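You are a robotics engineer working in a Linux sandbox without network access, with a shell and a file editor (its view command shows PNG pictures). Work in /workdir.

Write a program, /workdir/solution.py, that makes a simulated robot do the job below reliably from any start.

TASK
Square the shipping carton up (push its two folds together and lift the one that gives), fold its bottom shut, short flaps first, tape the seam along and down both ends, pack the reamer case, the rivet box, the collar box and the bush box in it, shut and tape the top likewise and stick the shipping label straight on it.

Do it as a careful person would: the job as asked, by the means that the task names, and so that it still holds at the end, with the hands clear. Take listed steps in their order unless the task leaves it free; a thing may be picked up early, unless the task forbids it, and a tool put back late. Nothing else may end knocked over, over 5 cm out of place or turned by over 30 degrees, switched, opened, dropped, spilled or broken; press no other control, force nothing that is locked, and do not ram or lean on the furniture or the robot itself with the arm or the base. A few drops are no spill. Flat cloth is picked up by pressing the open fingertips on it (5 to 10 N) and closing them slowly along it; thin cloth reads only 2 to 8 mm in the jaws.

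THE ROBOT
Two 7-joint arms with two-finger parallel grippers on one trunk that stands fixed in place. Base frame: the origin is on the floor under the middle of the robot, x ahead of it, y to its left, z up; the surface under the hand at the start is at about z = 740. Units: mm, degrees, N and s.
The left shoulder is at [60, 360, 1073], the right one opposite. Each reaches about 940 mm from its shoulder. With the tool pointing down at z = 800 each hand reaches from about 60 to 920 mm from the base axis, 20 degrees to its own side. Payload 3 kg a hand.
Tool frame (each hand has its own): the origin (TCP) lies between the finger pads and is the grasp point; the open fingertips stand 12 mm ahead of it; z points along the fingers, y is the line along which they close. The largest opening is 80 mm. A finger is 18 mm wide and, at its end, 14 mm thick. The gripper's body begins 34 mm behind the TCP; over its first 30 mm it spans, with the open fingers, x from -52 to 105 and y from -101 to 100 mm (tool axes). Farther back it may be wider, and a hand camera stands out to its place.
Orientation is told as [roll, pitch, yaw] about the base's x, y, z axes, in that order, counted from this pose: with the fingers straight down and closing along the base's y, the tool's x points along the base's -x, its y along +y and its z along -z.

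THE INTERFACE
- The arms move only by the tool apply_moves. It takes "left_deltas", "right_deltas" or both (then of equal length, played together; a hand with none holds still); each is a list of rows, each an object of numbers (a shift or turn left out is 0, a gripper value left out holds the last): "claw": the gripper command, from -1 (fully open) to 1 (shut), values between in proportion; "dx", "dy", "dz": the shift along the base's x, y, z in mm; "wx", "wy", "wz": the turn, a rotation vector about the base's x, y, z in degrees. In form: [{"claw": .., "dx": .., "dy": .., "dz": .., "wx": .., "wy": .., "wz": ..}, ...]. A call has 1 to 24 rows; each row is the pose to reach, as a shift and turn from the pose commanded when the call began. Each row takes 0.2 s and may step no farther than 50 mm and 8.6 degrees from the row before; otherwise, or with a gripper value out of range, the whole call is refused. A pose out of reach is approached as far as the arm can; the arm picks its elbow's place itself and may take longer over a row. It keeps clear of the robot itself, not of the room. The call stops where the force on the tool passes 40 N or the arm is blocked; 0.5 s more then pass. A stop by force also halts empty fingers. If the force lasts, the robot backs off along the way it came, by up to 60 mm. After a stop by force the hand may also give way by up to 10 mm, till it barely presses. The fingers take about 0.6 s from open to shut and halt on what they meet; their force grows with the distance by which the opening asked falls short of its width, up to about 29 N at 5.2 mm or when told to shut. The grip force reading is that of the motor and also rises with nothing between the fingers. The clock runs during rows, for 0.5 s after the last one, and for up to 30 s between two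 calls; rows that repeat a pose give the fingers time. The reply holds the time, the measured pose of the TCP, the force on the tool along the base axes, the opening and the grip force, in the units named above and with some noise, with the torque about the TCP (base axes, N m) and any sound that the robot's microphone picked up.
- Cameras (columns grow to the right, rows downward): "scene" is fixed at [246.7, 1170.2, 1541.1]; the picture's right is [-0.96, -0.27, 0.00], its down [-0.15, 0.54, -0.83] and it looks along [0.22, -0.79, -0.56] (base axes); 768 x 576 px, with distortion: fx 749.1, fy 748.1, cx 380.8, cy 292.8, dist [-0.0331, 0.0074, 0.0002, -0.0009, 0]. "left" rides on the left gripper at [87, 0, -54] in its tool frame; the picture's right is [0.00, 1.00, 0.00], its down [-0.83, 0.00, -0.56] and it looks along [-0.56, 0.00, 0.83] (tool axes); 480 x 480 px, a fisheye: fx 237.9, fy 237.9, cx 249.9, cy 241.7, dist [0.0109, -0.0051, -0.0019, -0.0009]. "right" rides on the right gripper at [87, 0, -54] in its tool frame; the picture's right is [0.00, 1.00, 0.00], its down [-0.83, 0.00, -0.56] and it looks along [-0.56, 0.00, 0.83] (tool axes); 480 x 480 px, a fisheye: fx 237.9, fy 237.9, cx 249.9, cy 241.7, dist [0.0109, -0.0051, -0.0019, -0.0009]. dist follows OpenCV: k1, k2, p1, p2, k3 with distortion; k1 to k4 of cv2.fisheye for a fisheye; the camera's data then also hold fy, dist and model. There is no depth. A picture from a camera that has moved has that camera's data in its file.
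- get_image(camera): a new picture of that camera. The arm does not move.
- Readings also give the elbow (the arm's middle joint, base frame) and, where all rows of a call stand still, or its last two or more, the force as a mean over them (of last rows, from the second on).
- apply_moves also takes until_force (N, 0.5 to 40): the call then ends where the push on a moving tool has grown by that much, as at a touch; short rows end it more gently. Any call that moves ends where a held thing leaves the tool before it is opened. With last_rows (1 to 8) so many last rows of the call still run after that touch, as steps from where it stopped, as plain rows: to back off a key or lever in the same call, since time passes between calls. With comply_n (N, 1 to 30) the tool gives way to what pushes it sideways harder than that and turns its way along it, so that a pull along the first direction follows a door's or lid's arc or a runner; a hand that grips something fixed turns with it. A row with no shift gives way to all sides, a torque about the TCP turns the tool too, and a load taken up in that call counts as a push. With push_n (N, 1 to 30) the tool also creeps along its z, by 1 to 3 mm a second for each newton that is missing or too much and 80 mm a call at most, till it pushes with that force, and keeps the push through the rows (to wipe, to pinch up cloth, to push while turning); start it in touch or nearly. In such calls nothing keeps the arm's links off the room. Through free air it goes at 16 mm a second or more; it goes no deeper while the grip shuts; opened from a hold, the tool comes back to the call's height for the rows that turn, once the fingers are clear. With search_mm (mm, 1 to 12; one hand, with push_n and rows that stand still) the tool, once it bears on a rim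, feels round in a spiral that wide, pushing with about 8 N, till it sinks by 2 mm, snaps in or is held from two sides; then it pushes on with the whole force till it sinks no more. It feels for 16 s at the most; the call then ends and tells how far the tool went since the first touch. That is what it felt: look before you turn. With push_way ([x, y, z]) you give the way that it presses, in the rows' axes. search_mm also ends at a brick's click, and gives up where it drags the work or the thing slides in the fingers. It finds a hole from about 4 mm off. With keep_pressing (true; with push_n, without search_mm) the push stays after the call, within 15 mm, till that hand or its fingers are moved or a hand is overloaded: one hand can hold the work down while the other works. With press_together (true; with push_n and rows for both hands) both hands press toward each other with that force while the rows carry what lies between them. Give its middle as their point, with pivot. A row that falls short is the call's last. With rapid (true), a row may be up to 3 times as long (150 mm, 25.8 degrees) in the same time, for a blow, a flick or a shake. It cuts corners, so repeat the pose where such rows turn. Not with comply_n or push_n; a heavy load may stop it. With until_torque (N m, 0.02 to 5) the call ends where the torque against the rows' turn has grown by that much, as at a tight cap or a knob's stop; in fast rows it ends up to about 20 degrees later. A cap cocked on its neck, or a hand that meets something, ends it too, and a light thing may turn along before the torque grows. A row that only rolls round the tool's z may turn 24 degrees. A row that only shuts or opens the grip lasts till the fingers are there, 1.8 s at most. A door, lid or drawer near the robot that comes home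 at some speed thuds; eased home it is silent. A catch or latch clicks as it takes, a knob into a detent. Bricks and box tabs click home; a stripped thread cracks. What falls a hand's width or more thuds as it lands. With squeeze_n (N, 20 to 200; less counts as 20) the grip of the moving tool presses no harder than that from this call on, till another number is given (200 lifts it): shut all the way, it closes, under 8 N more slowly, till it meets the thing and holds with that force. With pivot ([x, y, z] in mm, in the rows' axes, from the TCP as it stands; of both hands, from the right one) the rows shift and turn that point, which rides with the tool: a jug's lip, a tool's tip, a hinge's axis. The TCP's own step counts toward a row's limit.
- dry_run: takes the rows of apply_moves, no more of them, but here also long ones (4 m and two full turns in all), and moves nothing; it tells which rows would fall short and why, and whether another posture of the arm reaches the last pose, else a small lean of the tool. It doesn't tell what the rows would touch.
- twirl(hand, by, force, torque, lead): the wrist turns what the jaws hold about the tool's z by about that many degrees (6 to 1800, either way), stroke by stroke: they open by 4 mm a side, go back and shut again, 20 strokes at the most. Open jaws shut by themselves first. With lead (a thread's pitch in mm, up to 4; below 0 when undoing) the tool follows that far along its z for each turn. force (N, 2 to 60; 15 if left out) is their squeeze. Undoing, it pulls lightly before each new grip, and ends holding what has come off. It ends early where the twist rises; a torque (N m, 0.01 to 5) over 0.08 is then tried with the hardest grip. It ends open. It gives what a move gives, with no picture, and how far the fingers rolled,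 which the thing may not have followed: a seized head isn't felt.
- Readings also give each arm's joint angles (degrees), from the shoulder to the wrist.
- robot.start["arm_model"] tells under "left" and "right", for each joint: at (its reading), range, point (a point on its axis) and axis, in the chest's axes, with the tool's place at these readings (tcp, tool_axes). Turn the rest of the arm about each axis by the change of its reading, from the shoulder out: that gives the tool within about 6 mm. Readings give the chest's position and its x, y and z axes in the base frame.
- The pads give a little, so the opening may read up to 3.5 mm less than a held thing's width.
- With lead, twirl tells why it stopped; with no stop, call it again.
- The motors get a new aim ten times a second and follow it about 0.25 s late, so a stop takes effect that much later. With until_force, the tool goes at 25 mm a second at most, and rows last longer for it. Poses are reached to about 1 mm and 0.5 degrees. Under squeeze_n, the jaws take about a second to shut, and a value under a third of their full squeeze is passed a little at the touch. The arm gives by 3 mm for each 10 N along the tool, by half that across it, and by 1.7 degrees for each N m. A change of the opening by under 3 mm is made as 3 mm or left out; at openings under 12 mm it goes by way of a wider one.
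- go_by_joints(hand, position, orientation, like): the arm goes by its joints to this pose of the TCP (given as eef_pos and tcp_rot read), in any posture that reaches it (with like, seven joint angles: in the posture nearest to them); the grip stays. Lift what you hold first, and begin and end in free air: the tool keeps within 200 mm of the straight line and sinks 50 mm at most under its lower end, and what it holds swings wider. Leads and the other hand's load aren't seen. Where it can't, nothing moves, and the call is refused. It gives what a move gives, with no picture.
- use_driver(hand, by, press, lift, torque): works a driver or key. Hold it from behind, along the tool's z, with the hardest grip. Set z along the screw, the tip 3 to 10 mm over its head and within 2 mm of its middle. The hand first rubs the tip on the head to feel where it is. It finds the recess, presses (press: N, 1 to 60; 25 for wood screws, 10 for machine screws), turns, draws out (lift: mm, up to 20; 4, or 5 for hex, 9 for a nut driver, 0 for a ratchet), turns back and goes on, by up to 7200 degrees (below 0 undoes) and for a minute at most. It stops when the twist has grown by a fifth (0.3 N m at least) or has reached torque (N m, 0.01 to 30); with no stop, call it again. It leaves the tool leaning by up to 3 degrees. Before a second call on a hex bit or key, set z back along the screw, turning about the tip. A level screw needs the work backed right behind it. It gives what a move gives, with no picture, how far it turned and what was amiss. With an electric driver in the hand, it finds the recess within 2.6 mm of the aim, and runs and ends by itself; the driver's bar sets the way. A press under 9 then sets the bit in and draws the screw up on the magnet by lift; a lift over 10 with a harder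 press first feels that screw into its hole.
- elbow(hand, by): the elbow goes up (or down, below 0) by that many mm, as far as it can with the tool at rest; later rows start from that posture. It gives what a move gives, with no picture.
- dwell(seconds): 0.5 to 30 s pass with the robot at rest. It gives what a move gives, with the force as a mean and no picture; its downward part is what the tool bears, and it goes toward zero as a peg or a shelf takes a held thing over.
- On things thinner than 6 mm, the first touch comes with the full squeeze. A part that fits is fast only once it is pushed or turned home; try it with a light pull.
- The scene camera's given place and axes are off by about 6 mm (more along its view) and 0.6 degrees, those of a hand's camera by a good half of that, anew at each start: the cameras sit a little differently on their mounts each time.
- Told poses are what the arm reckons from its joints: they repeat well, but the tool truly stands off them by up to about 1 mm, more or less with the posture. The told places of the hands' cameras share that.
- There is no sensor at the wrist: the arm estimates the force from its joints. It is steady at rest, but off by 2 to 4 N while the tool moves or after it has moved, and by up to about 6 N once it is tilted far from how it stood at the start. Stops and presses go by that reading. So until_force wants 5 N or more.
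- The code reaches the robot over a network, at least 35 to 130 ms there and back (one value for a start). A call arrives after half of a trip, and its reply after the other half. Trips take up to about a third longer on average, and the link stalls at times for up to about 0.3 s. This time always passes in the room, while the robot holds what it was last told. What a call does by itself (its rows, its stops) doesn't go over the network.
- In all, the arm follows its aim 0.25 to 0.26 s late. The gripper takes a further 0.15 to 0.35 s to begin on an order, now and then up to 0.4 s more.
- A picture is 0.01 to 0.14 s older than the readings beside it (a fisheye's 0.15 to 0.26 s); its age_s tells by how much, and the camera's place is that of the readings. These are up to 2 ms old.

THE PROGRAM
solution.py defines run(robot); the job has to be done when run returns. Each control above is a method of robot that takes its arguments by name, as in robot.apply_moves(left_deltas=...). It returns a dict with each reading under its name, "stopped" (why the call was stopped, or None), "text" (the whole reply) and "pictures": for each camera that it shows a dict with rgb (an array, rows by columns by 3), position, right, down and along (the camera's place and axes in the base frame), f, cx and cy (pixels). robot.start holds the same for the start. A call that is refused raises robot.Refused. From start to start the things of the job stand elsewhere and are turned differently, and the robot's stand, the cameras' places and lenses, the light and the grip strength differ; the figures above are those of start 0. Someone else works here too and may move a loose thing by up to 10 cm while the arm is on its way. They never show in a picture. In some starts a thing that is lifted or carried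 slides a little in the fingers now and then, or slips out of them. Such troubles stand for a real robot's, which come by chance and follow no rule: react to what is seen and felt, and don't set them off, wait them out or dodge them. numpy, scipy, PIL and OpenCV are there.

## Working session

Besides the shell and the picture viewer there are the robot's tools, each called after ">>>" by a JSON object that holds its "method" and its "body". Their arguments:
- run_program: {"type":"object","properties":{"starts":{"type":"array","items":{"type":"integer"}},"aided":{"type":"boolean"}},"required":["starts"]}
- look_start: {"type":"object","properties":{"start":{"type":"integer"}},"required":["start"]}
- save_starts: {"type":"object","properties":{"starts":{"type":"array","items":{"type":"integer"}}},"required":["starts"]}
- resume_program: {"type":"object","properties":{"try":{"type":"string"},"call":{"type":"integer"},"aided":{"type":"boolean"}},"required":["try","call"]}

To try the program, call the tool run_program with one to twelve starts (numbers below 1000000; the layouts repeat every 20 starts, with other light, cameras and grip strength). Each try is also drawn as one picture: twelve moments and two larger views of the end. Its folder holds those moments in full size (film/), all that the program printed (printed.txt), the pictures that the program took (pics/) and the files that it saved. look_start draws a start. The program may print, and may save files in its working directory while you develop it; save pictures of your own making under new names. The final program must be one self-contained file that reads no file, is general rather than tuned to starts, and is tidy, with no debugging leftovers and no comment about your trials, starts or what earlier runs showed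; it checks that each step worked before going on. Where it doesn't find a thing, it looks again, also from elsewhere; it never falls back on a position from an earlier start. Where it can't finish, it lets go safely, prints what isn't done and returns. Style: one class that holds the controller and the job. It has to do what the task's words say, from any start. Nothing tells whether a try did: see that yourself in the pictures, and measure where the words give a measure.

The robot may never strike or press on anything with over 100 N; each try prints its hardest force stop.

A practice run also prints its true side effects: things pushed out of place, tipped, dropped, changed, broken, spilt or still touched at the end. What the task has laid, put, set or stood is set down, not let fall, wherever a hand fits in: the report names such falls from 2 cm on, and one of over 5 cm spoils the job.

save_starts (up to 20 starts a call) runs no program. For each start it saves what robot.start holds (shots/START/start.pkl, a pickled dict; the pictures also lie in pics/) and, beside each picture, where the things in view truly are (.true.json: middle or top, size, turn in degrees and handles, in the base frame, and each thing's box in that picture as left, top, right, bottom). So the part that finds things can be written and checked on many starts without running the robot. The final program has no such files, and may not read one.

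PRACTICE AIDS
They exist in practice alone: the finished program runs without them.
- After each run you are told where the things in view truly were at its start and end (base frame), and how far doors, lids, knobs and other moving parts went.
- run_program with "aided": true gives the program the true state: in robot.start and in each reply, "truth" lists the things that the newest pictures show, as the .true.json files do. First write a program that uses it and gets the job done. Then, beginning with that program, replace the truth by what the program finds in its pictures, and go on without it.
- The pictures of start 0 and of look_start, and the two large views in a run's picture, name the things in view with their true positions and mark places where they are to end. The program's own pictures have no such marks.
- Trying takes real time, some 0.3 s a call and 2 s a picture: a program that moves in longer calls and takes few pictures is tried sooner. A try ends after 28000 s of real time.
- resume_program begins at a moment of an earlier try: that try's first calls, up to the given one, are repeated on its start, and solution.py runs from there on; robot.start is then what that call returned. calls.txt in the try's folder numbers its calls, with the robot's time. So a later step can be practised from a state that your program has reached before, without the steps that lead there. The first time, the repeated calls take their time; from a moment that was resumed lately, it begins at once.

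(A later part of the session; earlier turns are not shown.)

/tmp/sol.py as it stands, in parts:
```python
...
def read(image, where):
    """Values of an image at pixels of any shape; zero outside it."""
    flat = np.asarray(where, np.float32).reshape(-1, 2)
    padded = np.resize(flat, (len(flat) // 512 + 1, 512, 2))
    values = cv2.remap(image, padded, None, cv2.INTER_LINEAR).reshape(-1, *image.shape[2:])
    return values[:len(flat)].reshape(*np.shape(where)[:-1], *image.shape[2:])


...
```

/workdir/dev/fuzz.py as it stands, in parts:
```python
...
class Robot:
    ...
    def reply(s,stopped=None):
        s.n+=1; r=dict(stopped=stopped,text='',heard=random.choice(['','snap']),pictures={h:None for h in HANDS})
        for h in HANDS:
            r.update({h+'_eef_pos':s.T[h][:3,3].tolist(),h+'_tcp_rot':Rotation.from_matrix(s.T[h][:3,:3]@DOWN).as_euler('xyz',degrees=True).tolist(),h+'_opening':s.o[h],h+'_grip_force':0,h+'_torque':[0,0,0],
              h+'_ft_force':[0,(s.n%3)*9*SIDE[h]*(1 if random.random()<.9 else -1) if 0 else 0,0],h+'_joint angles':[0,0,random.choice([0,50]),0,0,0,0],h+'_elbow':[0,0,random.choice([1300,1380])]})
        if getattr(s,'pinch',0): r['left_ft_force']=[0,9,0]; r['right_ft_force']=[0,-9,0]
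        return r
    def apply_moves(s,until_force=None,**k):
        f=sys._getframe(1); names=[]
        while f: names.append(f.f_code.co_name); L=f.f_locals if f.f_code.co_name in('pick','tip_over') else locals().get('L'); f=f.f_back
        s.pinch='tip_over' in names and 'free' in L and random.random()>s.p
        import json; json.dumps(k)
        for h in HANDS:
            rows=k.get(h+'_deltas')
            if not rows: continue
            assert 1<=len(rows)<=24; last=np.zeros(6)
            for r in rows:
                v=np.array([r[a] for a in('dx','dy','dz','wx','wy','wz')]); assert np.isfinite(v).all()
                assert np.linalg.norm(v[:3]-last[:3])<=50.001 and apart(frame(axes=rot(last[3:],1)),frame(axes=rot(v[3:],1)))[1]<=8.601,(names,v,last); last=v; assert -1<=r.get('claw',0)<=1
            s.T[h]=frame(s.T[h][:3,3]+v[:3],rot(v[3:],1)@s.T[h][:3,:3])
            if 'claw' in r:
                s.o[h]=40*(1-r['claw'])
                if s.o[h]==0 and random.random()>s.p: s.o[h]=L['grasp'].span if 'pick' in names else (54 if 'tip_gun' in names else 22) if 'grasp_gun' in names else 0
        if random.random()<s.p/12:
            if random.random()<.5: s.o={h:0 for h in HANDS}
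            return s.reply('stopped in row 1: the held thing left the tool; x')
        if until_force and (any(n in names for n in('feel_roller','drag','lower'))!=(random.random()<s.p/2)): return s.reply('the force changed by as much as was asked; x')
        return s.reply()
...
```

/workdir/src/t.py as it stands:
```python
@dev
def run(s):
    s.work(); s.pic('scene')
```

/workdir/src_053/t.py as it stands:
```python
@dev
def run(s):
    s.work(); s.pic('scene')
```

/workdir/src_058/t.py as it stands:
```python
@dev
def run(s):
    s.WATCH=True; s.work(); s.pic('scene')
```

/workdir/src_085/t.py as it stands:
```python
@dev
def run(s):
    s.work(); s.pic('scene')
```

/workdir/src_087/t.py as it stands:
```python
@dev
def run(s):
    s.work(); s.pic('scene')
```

```bash
cd /workdir/dev; python3 - <<'E'
s=open('fuzz.py').read()
s=s.replace("        if until_force and (any","""        if random.random()<s.p/6 and len(rows or k.get('left_deltas') or k['right_deltas'])>1:
            r=s.reply(); r['text']='x\\nleft hand out of reach, approached as far as the arm can: row %d (row 3: the arm is stretched; short by 11.0 mm'%len(rows or k.get('left_deltas') or k['right_deltas']); return r
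        if until_force and (any""")
open('fuzz.py','w').write(s)
E
timeout 550 python3 fuzz.py 5 2>&1| grep -v "^not run" | tail; cd ../src; ./mk t.py
```

```text
373 ['The carton is packed, taped and labelled.']
done 5 of 5 []
```

>>> {"method": "run_program", "body": {"starts": [200,214,219,210,211,212,213,215,216,217], "aided": true}}

```text
start 200: the program ran to its end; ended at 897 s after 413 calls; force stops 0; side effects: none; picture: runs/089_start200/film.png
truly, at the start (base frame, mm): shipping carton middle [502.0, 198.0, 742.0], turned -80.0 degrees; reamer case middle [762.0, 32.0, 752.0], turned -178.0 degrees; shipping carton inside top [459.0, 190.0, 818.0], turned -80.0 degrees; rivet box middle [483.0, 490.0, 758.0], turned 35.0 degrees; collar box middle [728.0, 250.0, 758.0], turned 88.0 degrees; bush box middle [656.0, 422.0, 757.0], turned 131.0 degrees; shipping label middle [786.0, -208.0, 815.0], turned -75.0 degrees; label feeder middle [811.0, -201.0, 777.0], turned -75.0 degrees; red tape gun middle [553.0, -261.0, 769.0], turned 18.0 degrees; shipping carton back top flap middle [617.0, 66.0, 751.0], turned to 0.0 degrees (shut 90.0, open 0.0); shipping carton left bottom flap middle [413.0, 212.0, 748.0], turned to 0.0 degrees (shut 90.0, open 0.0); shipping carton left wall middle [497.0, 227.0, 748.0], turned to 2.0 degrees (shut 90.0, open 0.0); shipping carton right wall middle [535.0, 20.0, 744.0], turned to 2.0 degrees (shut 90.0, open 0.0); shipping carton back wall middle [529.0, 50.0, 751.0], turned to 178.0 degrees (shut 90.0, open 0.0); shipping carton front bottom flap middle [415.0, 182.0, 742.0], turned to 0.0 degrees (shut 90.0, open 0.0); shipping carton left top flap middle [581.0, 242.0, 748.0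], turned to 0.0 degrees (shut 90.0, open 0.0)
truly, at the end (base frame, mm): shipping carton middle [513.0, 230.0, 792.0], turned 7.0 degrees; shipping label middle [524.0, 189.0, 845.0], turned -81.0 degrees; red tape gun middle [548.0, -258.0, 769.0], turned 19.0 degrees; shipping carton front top flap middle [518.0, 192.0, 843.0], turned to 90.2 degrees (shut 90.0, open 0.0); shipping carton back top flap middle [532.0, 116.0, 843.0], turned to 89.9 degrees (shut 90.0, open 0.0); shipping carton back wall middle [537.0, 78.0, 792.0], turned to 92.4 degrees (shut 90.0, open 0.0); shipping carton left top flap middle [457.0, 148.0, 839.0], turned to 89.8 degrees (shut 90.0, open 0.0); shipping carton right top flap middle [593.0, 160.0, 839.0], turned to 89.8 degrees (shut 90.0, open 0.0); shipping carton left wall middle [419.0, 142.0, 792.0], turned to 87.6 degrees (shut 90.0, open 0.0); label feeder middle [811.0, -201.0, 777.0], turned -75.0 degrees; shipping carton front bottom flap middle [518.0, 192.0, 742.0], turned to 90.0 degrees (shut 90.0, open 0.0); shipping carton right wall middle [631.0, 166.0, 792.0], turned to 87.6 degrees (shut 90.0, open 0.0)
truly, parts that move: shipping carton back top flap turns from 90 (shut) to 0 (open) degrees: 0 at the start, -89.4 to 90.3 on the way, 89.9 at the end; shipping carton left bottom flap turns from 90 (shut) to 0 (open) degrees: 0 at the start, 0 to 101.8 on the way, 89.7 at the end; shipping carton left wall turns from 90 (shut) to 0 (open) degrees: 2 at the start, 2 to 134.5 on the way, 87.6 at the end; shipping carton right wall turns from 90 (shut) to 0 (open) degrees: 2 at the start, 2 to 134.5 on the way, 87.6 at the end; shipping carton back wall turns from 90 (shut) to 0 (open) degrees: 178 at the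 start, 45.5 to 178 on the way, 92.4 at the end; shipping carton front bottom flap turns from 90 (shut) to 0 (open) degrees: 0 at the start, -89.6 to 90.3 on the way, 90 at the end; shipping carton left top flap turns from 90 (shut) to 0 (open) degrees: 0 at the start, -0.4 to 100.5 on the way, 89.8 at the end; shipping carton front top flap turns from 90 (shut) to 0 (open) degrees: 0 at the start, -89.4 to 90.3 on the way, 90.2 at the end
Trouble: stopped in row 7 (left hand): the held thing left the tool
The carton is packed, taped and labelled.

start 214: the program ran to its end; ended at 892 s after 407 calls; force stops 0; side effects: none; picture: runs/089_start214/film.png
truly, at the start (base frame, mm): shipping carton middle [377.0, -59.0, 742.0], turned -89.0 degrees; reamer case middle [457.0, 288.0, 752.0], turned -137.0 degrees; shipping carton inside top [333.0, -60.0, 818.0], turned -89.0 degrees; rivet box middle [578.0, 226.0, 758.0], turned -101.0 degrees; collar box middle [308.0, 158.0, 758.0], turned -179.0 degrees; bush box middle [329.0, 259.0, 757.0], turned 126.0 degrees; shipping label middle [651.0, -352.0, 815.0], turned -121.0 degrees; leaflet middle [734.0, 62.0, 873.0], turned -91.0 degrees; shipping carton back top flap middle [469.0, -207.0, 751.0], turned to 0.0 degrees (shut 90.0, open 0.0); shipping carton right top flap middle [465.0, -238.0, 744.0], turned to -0.0 degrees (shut 90.0, open 0.0); shipping carton front top flap middle [466.0, -58.0, 742.0], turned to 0.0 degrees (shut 90.0, open 0.0); shipping carton left top flap middle [462.0, -28.0, 748.0], turned to 0.0 degrees (shut 90.0, open 0.0); shipping carton back wall middle [380.0, -209.0, 751.0], turned to 178.0 degrees (shut 90.0, open 0.0); shipping carton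 right wall middle [380.0, -239.0, 744.0], turned to 2.0 degrees (shut 90.0, open 0.0); shipping carton left wall middle [377.0, -29.0, 748.0], turned to 2.0 degrees (shut 90.0, open 0.0); label feeder middle [674.0, -366.0, 777.0], turned -121.0 degrees
truly, at the end (base frame, mm): shipping carton middle [467.0, 142.0, 792.0], turned 0.0 degrees; shipping label middle [465.0, 97.0, 845.0], turned -89.0 degrees; red tape gun middle [409.0, -436.0, 769.0], turned 13.0 degrees; label feeder middle [674.0, -366.0, 777.0], turned -121.0 degrees; shipping carton back top flap middle [471.0, 27.0, 843.0], turned to 89.9 degrees (shut 90.0, open 0.0); shipping carton back wall middle [471.0, -11.0, 792.0], turned to 91.4 degrees (shut 90.0, open 0.0); red tray middle [547.0, 600.0, 757.0], turned -90.0 degrees; shipping carton front top flap middle [467.0, 104.0, 843.0], turned to 90.2 degrees (shut 90.0, open 0.0); green tray middle [342.0, 603.0, 757.0], turned -90.0 degrees; shipping carton right top flap middle [538.0, 65.0, 839.0], turned to 89.8 degrees (shut 90.0, open 0.0); shipping carton left top flap middle [400.0, 66.0, 839.0], turned to 89.8 degrees (shut 90.0, open 0.0); shipping carton right wall middle [576.0, 65.0, 792.0], turned to 88.6 degrees (shut 90.0, open 0.0); shipping carton left wall middle [362.0, 65.0, 792.0], turned to 88.6 degrees (shut 90.0, open 0.0)
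truly, parts that move: shipping carton back top flap turns from 90 (shut) to 0 (open) degrees: 0 at the start, -89.5 to 90.3 on the way, 89.9 at the end; shipping carton right top flap turns from 90 (shut) to 0 (open) degrees: -0 at the start, -0 to 99.7 on the way, 89.8 at the end; shipping carton front top flap turns from 90 (shut) to 0 (open) degrees: 0 at the start, -89.5 to 90.3 on the way, 90.2 at the end; shipping carton left top flap turns from 90 (shut) to 0 (open) degrees: 0 at the start, -0.7 to 101.2 on the way, 89.8 at the end; shipping carton back wall turns from 90 (shut) to 0 (open) degrees: 178 at the start, 45.4 to 178 on the way, 91.4 at the end; shipping carton right wall turns from 90 (shut) to 0 (open) degrees: 2 at the start, 2 to 134.6 on the way, 88.6 at the end; shipping carton left wall turns from 90 (shut) to 0 (open) degrees: 2 at the start, 2 to 134.6 on the way, 88.6 at the end; shipping carton back bottom flap turns from 90 (shut) to 0 (open) degrees: 0 at the start, -91 to 90.3 on the way, 90 at the end
The carton is packed, taped and labelled.

start 219: the program ran to its end; ended at 824 s after 365 calls; force stops 0; side effects: none; picture: runs/089_start219/film.png
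truly, at the start (base frame, mm): shipping carton middle [424.0, 18.0, 742.0], turned -74.0 degrees; reamer case middle [582.0, 239.0, 752.0], turned -124.0 degrees; shipping carton inside top [381.0, 6.0, 818.0], turned -74.0 degrees; rivet box middle [332.0, 197.0, 758.0], turned -38.0 degrees; collar box middle [526.0, 371.0, 758.0], turned -50.0 degrees; bush box middle [339.0, 395.0, 757.0], turned 139.0 degrees; shipping label middle [698.0, -368.0, 815.0], turned -98.0 degrees; shipping carton back top flap middle [550.0, -102.0, 751.0], turned to 0.0 degrees (shut 90.0, open 0.0); shipping carton back wall middle [464.0, -126.0, 751.0], turned to 178.0 degrees (shut 90.0, open 0.0); leaflet middle [800.0, 27.0, 873.0], turned -98.0 degrees; label feeder middle [724.0, -372.0, 777.0], turned -98.0 degrees; shipping carton back bottom flap middle [379.0, -150.0, 751.0], turned to 0.0 degrees (shut 90.0, open 0.0); shipping carton front top flap middle [509.0, 42.0, 742.0], turned to 0.0 degrees (shut 90.0, open 0.0); shipping carton left top flap middle [498.0, 70.0, 748.0], turned to 0.0 degrees (shut 90.0, open 0.0); red tape gun middle [442.0, -398.0, 769.0], turned -5.0 degrees; red tray middle [597.0, 650.0, 757.0], turned -90.0 degrees
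truly, at the end (base frame, mm): shipping carton middle [514.0, 124.0, 792.0], turned -2.0 degrees; shipping label middle [515.0, 85.0, 845.0], turned -91.0 degrees; red tape gun middle [438.0, -396.0, 769.0], turned -4.0 degrees; shipping carton front top flap middle [513.0, 86.0, 843.0], turned to 90.2 degrees (shut 90.0, open 0.0); shipping carton back top flap middle [516.0, 9.0, 843.0], turned to 89.9 degrees (shut 90.0, open 0.0); shipping carton back wall middle [515.0, -30.0, 792.0], turned to 92.5 degrees (shut 90.0, open 0.0); label feeder middle [724.0, -372.0, 777.0], turned -98.0 degrees; shipping carton left top flap middle [446.0, 51.0, 839.0], turned to 89.9 degrees (shut 90.0, open 0.0); shipping carton right top flap middle [583.0, 44.0, 839.0], turned to 89.9 degrees (shut 90.0, open 0.0); green tray middle [392.0, 653.0, 757.0], turned -90.0 degrees; red tray middle [597.0, 650.0, 757.0], turned -90.0 degrees; shipping carton left wall middle [408.0, 50.0, 792.0], turned to 87.5 degrees (shut 90.0, open 0.0)
truly, parts that move: shipping carton back top flap turns from 90 (shut) to 0 (open) degrees: 0 at the start, -88.8 to 90.3 on the way, 89.9 at the end; shipping carton back wall turns from 90 (shut) to 0 (open) degrees: 178 at the start, 45 to 178 on the way, 92.5 at the end; shipping carton back bottom flap turns from 90 (shut) to 0 (open) degrees: 0 at the start, -90.5 to 90.3 on the way, 90 at the end; shipping carton front top flap turns from 90 (shut) to 0 (open) degrees: 0 at the start, -88.9 to 90.3 on the way, 90.2 at the end; shipping carton left top flap turns from 90 (shut) to 0 (open) degrees: 0 at the start, -1.6 to 101.6 on the way, 89.9 at the end; shipping carton left wall turns from 90 (shut) to 0 (open) degrees: 2 at the start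, 2 to 135 on the way, 87.5 at the end; shipping carton left bottom flap turns from 90 (shut) to 0 (open) degrees: 0 at the start, 0 to 101.1 on the way, 89.7 at the end; shipping carton right wall turns from 90 (shut) to 0 (open) degrees: 2 at the start, 2 to 92.3 on the way, 87.5 at the end
The carton is packed, taped and labelled.

start 210: the program ran to its end; ended at 856 s after 404 calls; force stops 0; side effects: none; picture: runs/089_start210/film.png
truly, at the start (base frame, mm): reamer case middle [553.0, 458.0, 752.0], turned -26.0 degrees; shipping carton inside top [517.0, 10.0, 818.0], turned -138.0 degrees; rivet box middle [421.0, 272.0, 758.0], turned 112.0 degrees; collar box middle [565.0, 241.0, 758.0], turned 65.0 degrees; bush box middle [425.0, 373.0, 757.0], turned 178.0 degrees; shipping label middle [730.0, -305.0, 815.0], turned -105.0 degrees; shipping carton back wall middle [436.0, -124.0, 751.0], turned to 178.0 degrees (shut 90.0, open 0.0); shipping carton back bottom flap middle [376.0, -58.0, 751.0], turned to 0.0 degrees (shut 90.0, open 0.0); shipping carton right wall middle [413.0, -144.0, 744.0], turned to 2.0 degrees (shut 90.0, open 0.0); shipping carton back top flap middle [496.0, -190.0, 751.0], turned to 0.0 degrees (shut 90.0, open 0.0); shipping carton left wall middle [570.0, -3.0, 748.0], turned to 2.0 degrees (shut 90.0, open 0.0); shipping carton front bottom flap middle [488.0, 42.0, 742.0], turned to 0.0 degrees (shut 90.0, open 0.0); shipping carton right bottom flap middle [357.0, -81.0, 744.0], turned to -0.0 degrees (shut 90.0, open 0.0); shipping carton left bottom flap middle [513.0, 60.0, 748.0], turned to 0.0 degrees (shut 90.0, open 0.0); shipping carton front top flap middle [607.0, -90.0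, 742.0], turned to 0.0 degrees (shut 90.0, open 0.0); shipping carton right top flap middle [471.0, -207.0, 744.0], turned to -0.0 degrees (shut 90.0, open 0.0)
truly, at the end (base frame, mm): shipping carton middle [527.0, 132.0, 792.0], turned 0.0 degrees; shipping label middle [560.0, 92.0, 845.0], turned -88.0 degrees; red tape gun middle [504.0, -391.0, 769.0], turned 1.0 degrees; shipping carton front top flap middle [527.0, 94.0, 843.0], turned to 90.0 degrees (shut 90.0, open 0.0); shipping carton back top flap middle [530.0, 17.0, 843.0], turned to 89.7 degrees (shut 90.0, open 0.0); shipping carton back wall middle [529.0, -21.0, 792.0], turned to 91.3 degrees (shut 90.0, open 0.0); label feeder middle [755.0, -311.0, 777.0], turned -105.0 degrees; shipping carton left top flap middle [459.0, 56.0, 839.0], turned to 89.7 degrees (shut 90.0, open 0.0); shipping carton right top flap middle [597.0, 54.0, 839.0], turned to 89.7 degrees (shut 90.0, open 0.0); shipping carton left wall middle [421.0, 56.0, 792.0], turned to 88.7 degrees (shut 90.0, open 0.0)
truly, parts that move: shipping carton back wall turns from 90 (shut) to 0 (open) degrees: 178 at the start, 45.1 to 178 on the way, 91.3 at the end; shipping carton back bottom flap turns from 90 (shut) to 0 (open) degrees: 0 at the start, -89.9 to 90.3 on the way, 90 at the end; shipping carton right wall turns from 90 (shut) to 0 (open) degrees: 2 at the start, 2 to 134.9 on the way, 88.7 at the end; shipping carton back top flap turns from 90 (shut) to 0 (open) degrees: 0 at the start, -89.5 to 90.1 on the way, 89.7 at the end; shipping carton left wall turns from 90 (shut) to 0 (open) degrees: 2 at the start, 2 to 134.9 on the way, 88.7 at the end; shipping carton front bottom flap turns from 90 (shut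) to 0 (open) degrees: 0 at the start, -90.4 to 90.3 on the way, 90 at the end; shipping carton right bottom flap turns from 90 (shut) to 0 (open) degrees: -0 at the start, -0 to 102.3 on the way, 89.7 at the end; shipping carton left bottom flap turns from 90 (shut) to 0 (open) degrees: 0 at the start, 0 to 101.3 on the way, 89.7 at the end
Trouble: stopped in row 3 (left hand): the held thing left the tool
The carton is packed, taped and labelled.

start 211: the program ran to its end; ended at 1112 s after 533 calls; force stops 0; side effects: none; picture: runs/089_start211/film.png
truly, at the start (base frame, mm): shipping carton middle [616.0, -34.0, 742.0], turned -63.0 degrees; reamer case middle [616.0, 282.0, 752.0], turned -1.0 degrees; shipping carton inside top [577.0, -54.0, 818.0], turned -63.0 degrees; rivet box middle [434.0, 351.0, 758.0], turned -25.0 degrees; collar box middle [737.0, 242.0, 758.0], turned 79.0 degrees; bush box middle [646.0, 155.0, 757.0], turned -19.0 degrees; shipping label middle [801.0, -379.0, 815.0], turned -80.0 degrees; shipping carton back bottom flap middle [606.0, -207.0, 751.0], turned to 0.0 degrees (shut 90.0, open 0.0); shipping carton back wall middle [685.0, -167.0, 751.0], turned to 178.0 degrees (shut 90.0, open 0.0); shipping carton front bottom flap middle [537.0, -74.0, 742.0], turned to 0.0 degrees (shut 90.0, open 0.0); shipping carton left bottom flap middle [527.0, -46.0, 748.0], turned to 0.0 degrees (shut 90.0, open 0.0); shipping carton back top flap middle [764.0, -126.0, 751.0], turned to -0.0 degrees (shut 90.0, open 0.0); shipping carton left wall middle [603.0, -7.0, 748.0], turned to 2.0 degrees (shut 90.0, open 0.0); shipping carton left top flap middle [678.0, 32.0, 748.0], turned to 0.0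 degrees (shut 90.0, open 0.0); green tray middle [492.0, 603.0, 757.0], turned -90.0 degrees; label feeder middle [827.0, -375.0, 777.0], turned -80.0 degrees
truly, at the end (base frame, mm): shipping carton middle [560.0, 81.0, 792.0], turned -2.0 degrees; shipping label middle [561.0, 43.0, 845.0], turned -92.0 degrees; red tape gun middle [551.0, -506.0, 769.0], turned -12.0 degrees; shipping carton front top flap middle [558.0, 43.0, 843.0], turned to 90.0 degrees (shut 90.0, open 0.0); shipping carton back top flap middle [559.0, -35.0, 843.0], turned to 89.7 degrees (shut 90.0, open 0.0); shipping carton back wall middle [557.0, -73.0, 792.0], turned to 91.4 degrees (shut 90.0, open 0.0); shipping carton left top flap middle [490.0, 7.0, 839.0], turned to 89.7 degrees (shut 90.0, open 0.0); green tray middle [492.0, 603.0, 757.0], turned -90.0 degrees; shipping carton left wall middle [452.0, 8.0, 792.0], turned to 88.6 degrees (shut 90.0, open 0.0); shipping carton right top flap middle [627.0, 1.0, 839.0], turned to 89.7 degrees (shut 90.0, open 0.0)
truly, parts that move: shipping carton back bottom flap turns from 90 (shut) to 0 (open) degrees: 0 at the start, -90.3 to 90.1 on the way, 90 at the end; shipping carton back wall turns from 90 (shut) to 0 (open) degrees: 178 at the start, 45.1 to 178 on the way, 91.4 at the end; shipping carton front bottom flap turns from 90 (shut) to 0 (open) degrees: 0 at the start, -89.4 to 90.2 on the way, 90 at the end; shipping carton left bottom flap turns from 90 (shut) to 0 (open) degrees: 0 at the start, 0 to 101.8 on the way, 89.7 at the end; shipping carton back top flap turns from 90 (shut) to 0 (open) degrees: -0 at the start, -88.8 to 90.1 on the way, 89.7 at the end; shipping carton left wall turns from 90 (shut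) to 0 (open) degrees: 2 at the start, 2 to 134.9 on the way, 88.6 at the end; shipping carton left top flap turns from 90 (shut) to 0 (open) degrees: 0 at the start, -0.2 to 101.7 on the way, 89.7 at the end; shipping carton front top flap turns from 90 (shut) to 0 (open) degrees: 0 at the start, -89.2 to 90.1 on the way, 90 at the end
Trouble: stopped in row 15 (right hand): the held thing left the tool
Trouble: stopped in row 3 (left hand): the held thing left the tool
Trouble: the tape gun has slid in the fingers
The carton is packed, taped and labelled.

start 212: the program ran to its end; ended at 942 s after 467 calls; force stops 0; side effects: none; picture: runs/089_start212/film.png
truly, at the start (base frame, mm): shipping carton middle [587.0, -151.0, 742.0], turned -110.0 degrees; reamer case middle [460.0, 307.0, 752.0], turned 17.0 degrees; shipping carton inside top [545.0, -136.0, 818.0], turned -110.0 degrees; rivet box middle [497.0, 197.0, 758.0], turned -6.0 degrees; collar box middle [673.0, 75.0, 758.0], turned 141.0 degrees; bush box middle [352.0, -13.0, 757.0], turned 5.0 degrees; shipping label middle [737.0, -414.0, 815.0], turned -69.0 degrees; shipping carton back bottom flap middle [453.0, -262.0, 751.0], turned to 0.0 degrees (shut 90.0, open 0.0); shipping carton back wall middle [536.0, -292.0, 751.0], turned to 178.0 degrees (shut 90.0, open 0.0); shipping carton back top flap middle [620.0, -322.0, 751.0], turned to 0.0 degrees (shut 90.0, open 0.0); shipping carton front bottom flap middle [503.0, -121.0, 742.0], turned to 0.0 degrees (shut 90.0, open 0.0); shipping carton left bottom flap middle [517.0, -94.0, 748.0], turned to 0.0 degrees (shut 90.0, open 0.0); shipping carton left wall middle [597.0, -122.0, 748.0], turned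 to 2.0 degrees (shut 90.0, open 0.0); red tape gun middle [505.0, -504.0, 769.0], turned -1.0 degrees; shipping carton front top flap middle [670.0, -180.0, 742.0], turned to 0.0 degrees (shut 90.0, open 0.0); leaflet middle [888.0, -77.0, 873.0], turned -90.0 degrees
truly, at the end (base frame, mm): shipping carton middle [564.0, 82.0, 792.0], turned -1.0 degrees; shipping label middle [568.0, 44.0, 845.0], turned -91.0 degrees; red tape gun middle [504.0, -502.0, 769.0], turned 0.0 degrees; shipping carton front top flap middle [563.0, 44.0, 843.0], turned to 90.1 degrees (shut 90.0, open 0.0); green tray middle [442.0, 553.0, 757.0], turned -90.0 degrees; shipping carton back top flap middle [567.0, -34.0, 843.0], turned to 89.8 degrees (shut 90.0, open 0.0); shipping carton back wall middle [566.0, -72.0, 792.0], turned to 92.5 degrees (shut 90.0, open 0.0); shipping carton left top flap middle [496.0, 8.0, 839.0], turned to 89.8 degrees (shut 90.0, open 0.0); label feeder middle [761.0, -404.0, 777.0], turned -69.0 degrees; red tray middle [647.0, 550.0, 757.0], turned -90.0 degrees; shipping carton left wall middle [458.0, 7.0, 792.0], turned to 87.5 degrees (shut 90.0, open 0.0); shipping carton right top flap middle [633.0, 2.0, 839.0], turned to 89.8 degrees (shut 90.0, open 0.0)
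truly, parts that move: shipping carton back bottom flap turns from 90 (shut) to 0 (open) degrees: 0 at the start, -89.8 to 90.3 on the way, 90 at the end; shipping carton back wall turns from 90 (shut) to 0 (open) degrees: 178 at the start, 45 to 178 on the way, 92.5 at the end; shipping carton back top flap turns from 90 (shut) to 0 (open) degrees: 0 at the start, -88.8 to 90.2 on the way, 89.8 at the end; shipping carton front bottom flap turns from 90 (shut) to 0 (open) degrees: 0 at the start, -90.4 to 90.3 on the way, 90 at the end; shipping carton left bottom flap turns from 90 (shut) to 0 (open) degrees: 0 at the start, 0 to 102.2 on the way, 89.7 at the end; shipping carton left wall turns from 90 (shut) to 0 (open) degrees: 2 at the start, 2 to 135 on the way, 87.5 at the end; shipping carton front top flap turns from 90 (shut) to 0 (open) degrees: 0 at the start, -88.6 to 90.2 on the way, 90.1 at the end; shipping carton left top flap turns from 90 (shut) to 0 (open) degrees: 0 at the start, 0 to 100.2 on the way, 89.8 at the end
Trouble: stopped in row 3 (left hand): the held thing left the tool
Trouble: stopped in row 3 (left hand): the held thing left the tool
Trouble: the fingers did not close on the rivet box
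The carton is packed, taped and labelled.

start 213: the program ran to its end; ended at 867 s after 405 calls; force stops 0; side effects: none; picture: runs/089_start213/film.png
truly, at the start (base frame, mm): shipping carton middle [522.0, 33.0, 742.0], turned -101.0 degrees; reamer case middle [537.0, 205.0, 752.0], turned 18.0 degrees; shipping carton inside top [478.0, 41.0, 818.0], turned -101.0 degrees; rivet box middle [309.0, 338.0, 758.0], turned -95.0 degrees; collar box middle [494.0, 333.0, 758.0], turned 39.0 degrees; bush box middle [392.0, 192.0, 757.0], turned 166.0 degrees; shipping label middle [685.0, -335.0, 815.0], turned -115.0 degrees; shipping carton back top flap middle [581.0, -131.0, 751.0], turned to 0.0 degrees (shut 90.0, open 0.0); leaflet middle [777.0, 2.0, 873.0], turned -94.0 degrees; label feeder middle [709.0, -346.0, 777.0], turned -115.0 degrees; shipping carton back wall middle [494.0, -115.0, 751.0], turned to 178.0 degrees (shut 90.0, open 0.0); red tray middle [547.0, 650.0, 757.0], turned -90.0 degrees; shipping carton front top flap middle [609.0, 16.0, 742.0], turned to 0.0 degrees (shut 90.0, open 0.0); shipping carton left top flap middle [611.0, 46.0, 748.0], turned to 0.0 degrees (shut 90.0, open 0.0); green tray middle [342.0, 653.0, 757.0], turned -90.0 degrees; red tape gun middle [412.0, -359.0, 769.0], turned 7.0 degrees
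truly, at the end (base frame, mm): shipping carton middle [506.0, 131.0, 792.0], turned -1.0 degrees; shipping label middle [512.0, 90.0, 845.0], turned -90.0 degrees; red tape gun middle [411.0, -357.0, 769.0], turned 7.0 degrees; shipping carton front top flap middle [506.0, 92.0, 843.0], turned to 90.0 degrees (shut 90.0, open 0.0); label feeder middle [709.0, -346.0, 777.0], turned -115.0 degrees; shipping carton back top flap middle [510.0, 15.0, 843.0], turned to 89.7 degrees (shut 90.0, open 0.0); shipping carton back wall middle [509.0, -23.0, 792.0], turned to 92.4 degrees (shut 90.0, open 0.0); shipping carton left top flap middle [439.0, 57.0, 839.0], turned to 89.7 degrees (shut 90.0, open 0.0); red tray middle [547.0, 650.0, 757.0], turned -90.0 degrees; shipping carton right top flap middle [576.0, 51.0, 839.0], turned to 89.7 degrees (shut 90.0, open 0.0); green tray middle [342.0, 653.0, 757.0], turned -90.0 degrees; shipping carton left wall middle [401.0, 56.0, 792.0], turned to 87.6 degrees (shut 90.0, open 0.0)
truly, parts that move: shipping carton back top flap turns from 90 (shut) to 0 (open) degrees: 0 at the start, -89.1 to 90.1 on the way, 89.7 at the end; shipping carton back wall turns from 90 (shut) to 0 (open) degrees: 178 at the start, 45.1 to 178 on the way, 92.4 at the end; shipping carton front top flap turns from 90 (shut) to 0 (open) degrees: 0 at the start, -89.3 to 90.1 on the way, 90 at the end; shipping carton left top flap turns from 90 (shut) to 0 (open) degrees: 0 at the start, 0 to 100.5 on the way, 89.7 at the end; shipping carton left wall turns from 90 (shut) to 0 (open) degrees: 2 at the start, 2 to 134.9 on the way, 87.6 at the end; shipping carton left bottom flap turns from 90 (shut) to 0 (open) degrees: 0 at the start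, 0 to 102.7 on the way, 89.7 at the end; shipping carton back bottom flap turns from 90 (shut) to 0 (open) degrees: 0 at the start, -89.7 to 90.3 on the way, 90 at the end; shipping carton front bottom flap turns from 90 (shut) to 0 (open) degrees: 0 at the start, -90.4 to 90.3 on the way, 90 at the end
The carton is packed, taped and labelled.

start 215: the program ran to its end; ended at 871 s after 391 calls; force stops 0; side effects: none; picture: runs/089_start215/film.png
truly, at the start (base frame, mm): shipping carton middle [402.0, 20.0, 742.0], turned -90.0 degrees; reamer case middle [606.0, 31.0, 752.0], turned -27.0 degrees; shipping carton inside top [357.0, 20.0, 818.0], turned -90.0 degrees; rivet box middle [355.0, 185.0, 758.0], turned -12.0 degrees; collar box middle [431.0, 399.0, 758.0], turned -66.0 degrees; bush box middle [553.0, 153.0, 757.0], turned 5.0 degrees; shipping label middle [627.0, -335.0, 815.0], turned -90.0 degrees; leaflet middle [781.0, 15.0, 873.0], turned -90.0 degrees; label feeder middle [653.0, -335.0, 777.0], turned -90.0 degrees; shipping carton back top flap middle [491.0, -130.0, 751.0], turned to 0.0 degrees (shut 90.0, open 0.0); shipping carton front top flap middle [491.0, 20.0, 742.0], turned to 0.0 degrees (shut 90.0, open 0.0); shipping carton back wall middle [402.0, -130.0, 751.0], turned to 178.0 degrees (shut 90.0, open 0.0); shipping carton left top flap middle [487.0, 50.0, 748.0], turned to 0.0 degrees (shut 90.0, open 0.0); shipping carton left wall middle [402.0, 50.0, 748.0], turned to 2.0 degrees (shut 90.0, open 0.0); red tray middle [547.0, 650.0, 757.0], turned -90.0 degrees; red tape gun middle [411.0, -425.0, 769.0], turned 0.0 degrees
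truly, at the end (base frame, mm): shipping carton middle [523.0, 118.0, 792.0], turned -2.0 degrees; shipping label middle [525.0, 78.0, 845.0], turned -91.0 degrees; red tape gun middle [410.0, -424.0, 769.0], turned 0.0 degrees; label feeder middle [653.0, -335.0, 777.0], turned -90.0 degrees; shipping carton back top flap middle [525.0, 3.0, 843.0], turned to 89.9 degrees (shut 90.0, open 0.0); shipping carton front top flap middle [522.0, 80.0, 843.0], turned to 90.1 degrees (shut 90.0, open 0.0); shipping carton back wall middle [524.0, -35.0, 792.0], turned to 91.9 degrees (shut 90.0, open 0.0); shipping carton left top flap middle [455.0, 44.0, 839.0], turned to 89.8 degrees (shut 90.0, open 0.0); red tray middle [547.0, 650.0, 757.0], turned -90.0 degrees; shipping carton right top flap middle [592.0, 38.0, 839.0], turned to 89.8 degrees (shut 90.0, open 0.0); shipping carton left wall middle [416.0, 44.0, 792.0], turned to 88.1 degrees (shut 90.0, open 0.0); shipping carton front bottom flap middle [522.0, 80.0, 742.0], turned to 90.0 degrees (shut 90.0, open 0.0)
truly, parts that move: shipping carton back top flap turns from 90 (shut) to 0 (open) degrees: 0 at the start, -88.7 to 90.2 on the way, 89.9 at the end; shipping carton front top flap turns from 90 (shut) to 0 (open) degrees: 0 at the start, -89.3 to 90.2 on the way, 90.1 at the end; shipping carton back wall turns from 90 (shut) to 0 (open) degrees: 178 at the start, 45 to 178 on the way, 91.9 at the end; shipping carton left top flap turns from 90 (shut) to 0 (open) degrees: 0 at the start, -0.3 to 101.6 on the way, 89.8 at the end; shipping carton left wall turns from 90 (shut) to 0 (open) degrees: 2 at the start, 2 to 135 on the way, 88.1 at the end; shipping carton back bottom flap turns from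 90 (shut) to 0 (open) degrees: 0 at the start, -88.3 to 90.3 on the way, 90 at the end; shipping carton left bottom flap turns from 90 (shut) to 0 (open) degrees: 0 at the start, 0 to 101.6 on the way, 89.7 at the end; shipping carton right bottom flap turns from 90 (shut) to 0 (open) degrees: -0 at the start, -0 to 104.4 on the way, 89.7 at the end
The carton is packed, taped and labelled.

start 216: the program ran to its end; ended at 834 s after 389 calls; force stops 0; side effects: none; picture: runs/089_start216/film.png
truly, at the start (base frame, mm): shipping carton middle [502.0, -30.0, 742.0], turned -90.0 degrees; reamer case middle [722.0, -3.0, 752.0], turned -104.0 degrees; shipping carton inside top [457.0, -30.0, 818.0], turned -90.0 degrees; rivet box middle [564.0, 312.0, 758.0], turned -18.0 degrees; collar box middle [654.0, 226.0, 758.0], turned -5.0 degrees; bush box middle [416.0, 327.0, 757.0], turned -97.0 degrees; shipping label middle [727.0, -385.0, 815.0], turned -90.0 degrees; shipping carton back wall middle [502.0, -180.0, 751.0], turned to 178.0 degrees (shut 90.0, open 0.0); shipping carton right wall middle [502.0, -210.0, 744.0], turned to 2.0 degrees (shut 90.0, open 0.0); shipping carton back top flap middle [591.0, -180.0, 751.0], turned to 0.0 degrees (shut 90.0, open 0.0); shipping carton right top flap middle [587.0, -210.0, 744.0], turned to -0.0 degrees (shut 90.0, open 0.0); shipping carton back bottom flap middle [413.0, -180.0, 751.0], turned to 0.0 degrees (shut 90.0, open 0.0); shipping carton right bottom flap middle [417.0, -210.0, 744.0], turned to -0.0 degrees (shut 90.0, open 0.0); shipping carton front top flap middle [591.0, -30.0, 742.0], turned to 0.0 degrees (shut 90.0, open 0.0); shipping carton left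 wall middle [502.0, 0.0, 748.0], turned to 2.0 degrees (shut 90.0, open 0.0); shipping carton front bottom flap middle [413.0, -30.0, 742.0], turned to 0.0 degrees (shut 90.0, open 0.0)
truly, at the end (base frame, mm): shipping carton middle [558.0, 81.0, 792.0], turned -1.0 degrees; shipping label middle [555.0, 41.0, 845.0], turned -90.0 degrees; red tape gun middle [507.0, -474.0, 769.0], turned 1.0 degrees; shipping carton front top flap middle [557.0, 43.0, 843.0], turned to 90.0 degrees (shut 90.0, open 0.0); shipping carton back top flap middle [563.0, -34.0, 843.0], turned to 89.7 degrees (shut 90.0, open 0.0); shipping carton back wall middle [562.0, -72.0, 792.0], turned to 92.4 degrees (shut 90.0, open 0.0); label feeder middle [753.0, -385.0, 777.0], turned -90.0 degrees; shipping carton left top flap middle [491.0, 7.0, 839.0], turned to 89.7 degrees (shut 90.0, open 0.0); green tray middle [442.0, 603.0, 757.0], turned -90.0 degrees; shipping carton left wall middle [453.0, 5.0, 792.0], turned to 87.6 degrees (shut 90.0, open 0.0); shipping carton right top flap middle [629.0, 2.0, 839.0], turned to 89.7 degrees (shut 90.0, open 0.0); red tray middle [647.0, 600.0, 757.0], turned -90.0 degrees
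truly, parts that move: shipping carton back wall turns from 90 (shut) to 0 (open) degrees: 178 at the start, 45.3 to 178 on the way, 92.4 at the end; shipping carton right wall turns from 90 (shut) to 0 (open) degrees: 2 at the start, 2 to 134.7 on the way, 87.6 at the end; shipping carton back top flap turns from 90 (shut) to 0 (open) degrees: 0 at the start, -89.1 to 90.1 on the way, 89.7 at the end; shipping carton right top flap turns from 90 (shut) to 0 (open) degrees: -0 at the start, -0 to 97.4 on the way, 89.7 at the end; shipping carton back bottom flap turns from 90 (shut) to 0 (open) degrees: 0 at the start, -89.6 to 90.3 on the way, 90 at the end; shipping carton right bottom flap turns from 90 (shut) to 0 (open) degrees: -0 at the start, -0 to 102.3 on the way, 89.7 at the end; shipping carton front top flap turns from 90 (shut) to 0 (open) degrees: 0 at the start, -89 to 90.1 on the way, 90 at the end; shipping carton left wall turns from 90 (shut) to 0 (open) degrees: 2 at the start, 2 to 134.7 on the way, 87.6 at the end
The carton is packed, taped and labelled.

start 217: the program ran to its end; ended at 871 s after 425 calls; force stops 0; side effects: none; picture: runs/089_start217/film.png
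truly, at the start (base frame, mm): shipping carton middle [488.0, -132.0, 742.0], turned -110.0 degrees; reamer case middle [564.0, 84.0, 752.0], turned -72.0 degrees; shipping carton inside top [446.0, -117.0, 818.0], turned -110.0 degrees; rivet box middle [341.0, 49.0, 758.0], turned 167.0 degrees; collar box middle [389.0, 264.0, 758.0], turned -48.0 degrees; bush box middle [541.0, 223.0, 757.0], turned 17.0 degrees; shipping label middle [672.0, -452.0, 815.0], turned -80.0 degrees; shipping carton back top flap middle [522.0, -303.0, 751.0], turned to 0.0 degrees (shut 90.0, open 0.0); shipping carton back wall middle [438.0, -273.0, 751.0], turned to 178.0 degrees (shut 90.0, open 0.0); shipping carton front top flap middle [572.0, -162.0, 742.0], turned to 0.0 degrees (shut 90.0, open 0.0); leaflet middle [739.0, -42.0, 873.0], turned -92.0 degrees; shipping carton left top flap middle [579.0, -132.0, 748.0], turned to 0.0 degrees (shut 90.0, open 0.0); label feeder middle [698.0, -448.0, 777.0], turned -80.0 degrees; shipping carton left wall middle [499.0, -103.0, 748.0], turned to 2.0 degrees (shut 90.0, open 0.0); shipping carton back bottom flap middle [355.0, -243.0, 751.0], turned to 0.0 degrees (shut 90.0, open 0.0); red tape gun middle [392.0, -500.0, 769.0], turned 7.0 degrees
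truly, at the end (base frame, mm): shipping carton middle [476.0, 149.0, 792.0], turned -1.0 degrees; shipping label middle [477.0, 110.0, 845.0], turned -91.0 degrees; red tray middle [547.0, 550.0, 757.0], turned -90.0 degrees; shipping carton front top flap middle [475.0, 111.0, 843.0], turned to 90.1 degrees (shut 90.0, open 0.0); red tape gun middle [389.0, -496.0, 769.0], turned 8.0 degrees; shipping carton back top flap middle [477.0, 34.0, 843.0], turned to 89.8 degrees (shut 90.0, open 0.0); shipping carton back wall middle [476.0, -4.0, 792.0], turned to 91.5 degrees (shut 90.0, open 0.0); label feeder middle [698.0, -448.0, 777.0], turned -80.0 degrees; shipping carton left top flap middle [407.0, 75.0, 839.0], turned to 89.8 degrees (shut 90.0, open 0.0); shipping carton right top flap middle [545.0, 70.0, 839.0], turned to 89.8 degrees (shut 90.0, open 0.0); leaflet middle [744.0, -42.0, 873.0], turned -94.0 degrees; shipping carton left wall middle [369.0, 75.0, 792.0], turned to 88.5 degrees (shut 90.0, open 0.0); shipping carton right wall middle [583.0, 70.0, 792.0], turned to 88.5 degrees (shut 90.0, open 0.0)
truly, parts that move: shipping carton back top flap turns from 90 (shut) to 0 (open) degrees: 0 at the start, -88.9 to 90.2 on the way, 89.8 at the end; shipping carton back wall turns from 90 (shut) to 0 (open) degrees: 178 at the start, 45.2 to 178 on the way, 91.5 at the end; shipping carton front top flap turns from 90 (shut) to 0 (open) degrees: 0 at the start, -89 to 90.3 on the way, 90.1 at the end; shipping carton left top flap turns from 90 (shut) to 0 (open) degrees: 0 at the start, -1.2 to 101.3 on the way, 89.8 at the end; shipping carton left wall turns from 90 (shut) to 0 (open) degrees: 2 at the start, 2 to 134.8 on the way, 88.5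 at the end; shipping carton back bottom flap turns from 90 (shut) to 0 (open) degrees: 0 at the start, -89.9 to 90.3 on the way, 90 at the end; shipping carton left bottom flap turns from 90 (shut) to 0 (open) degrees: 0 at the start, 0 to 101.7 on the way, 89.7 at the end; shipping carton front bottom flap turns from 90 (shut) to 0 (open) degrees: 0 at the start, -89.7 to 90.3 on the way, 90.1 at the end
Trouble: the fingers missed the collar box
The carton is packed, taped and labelled.
```

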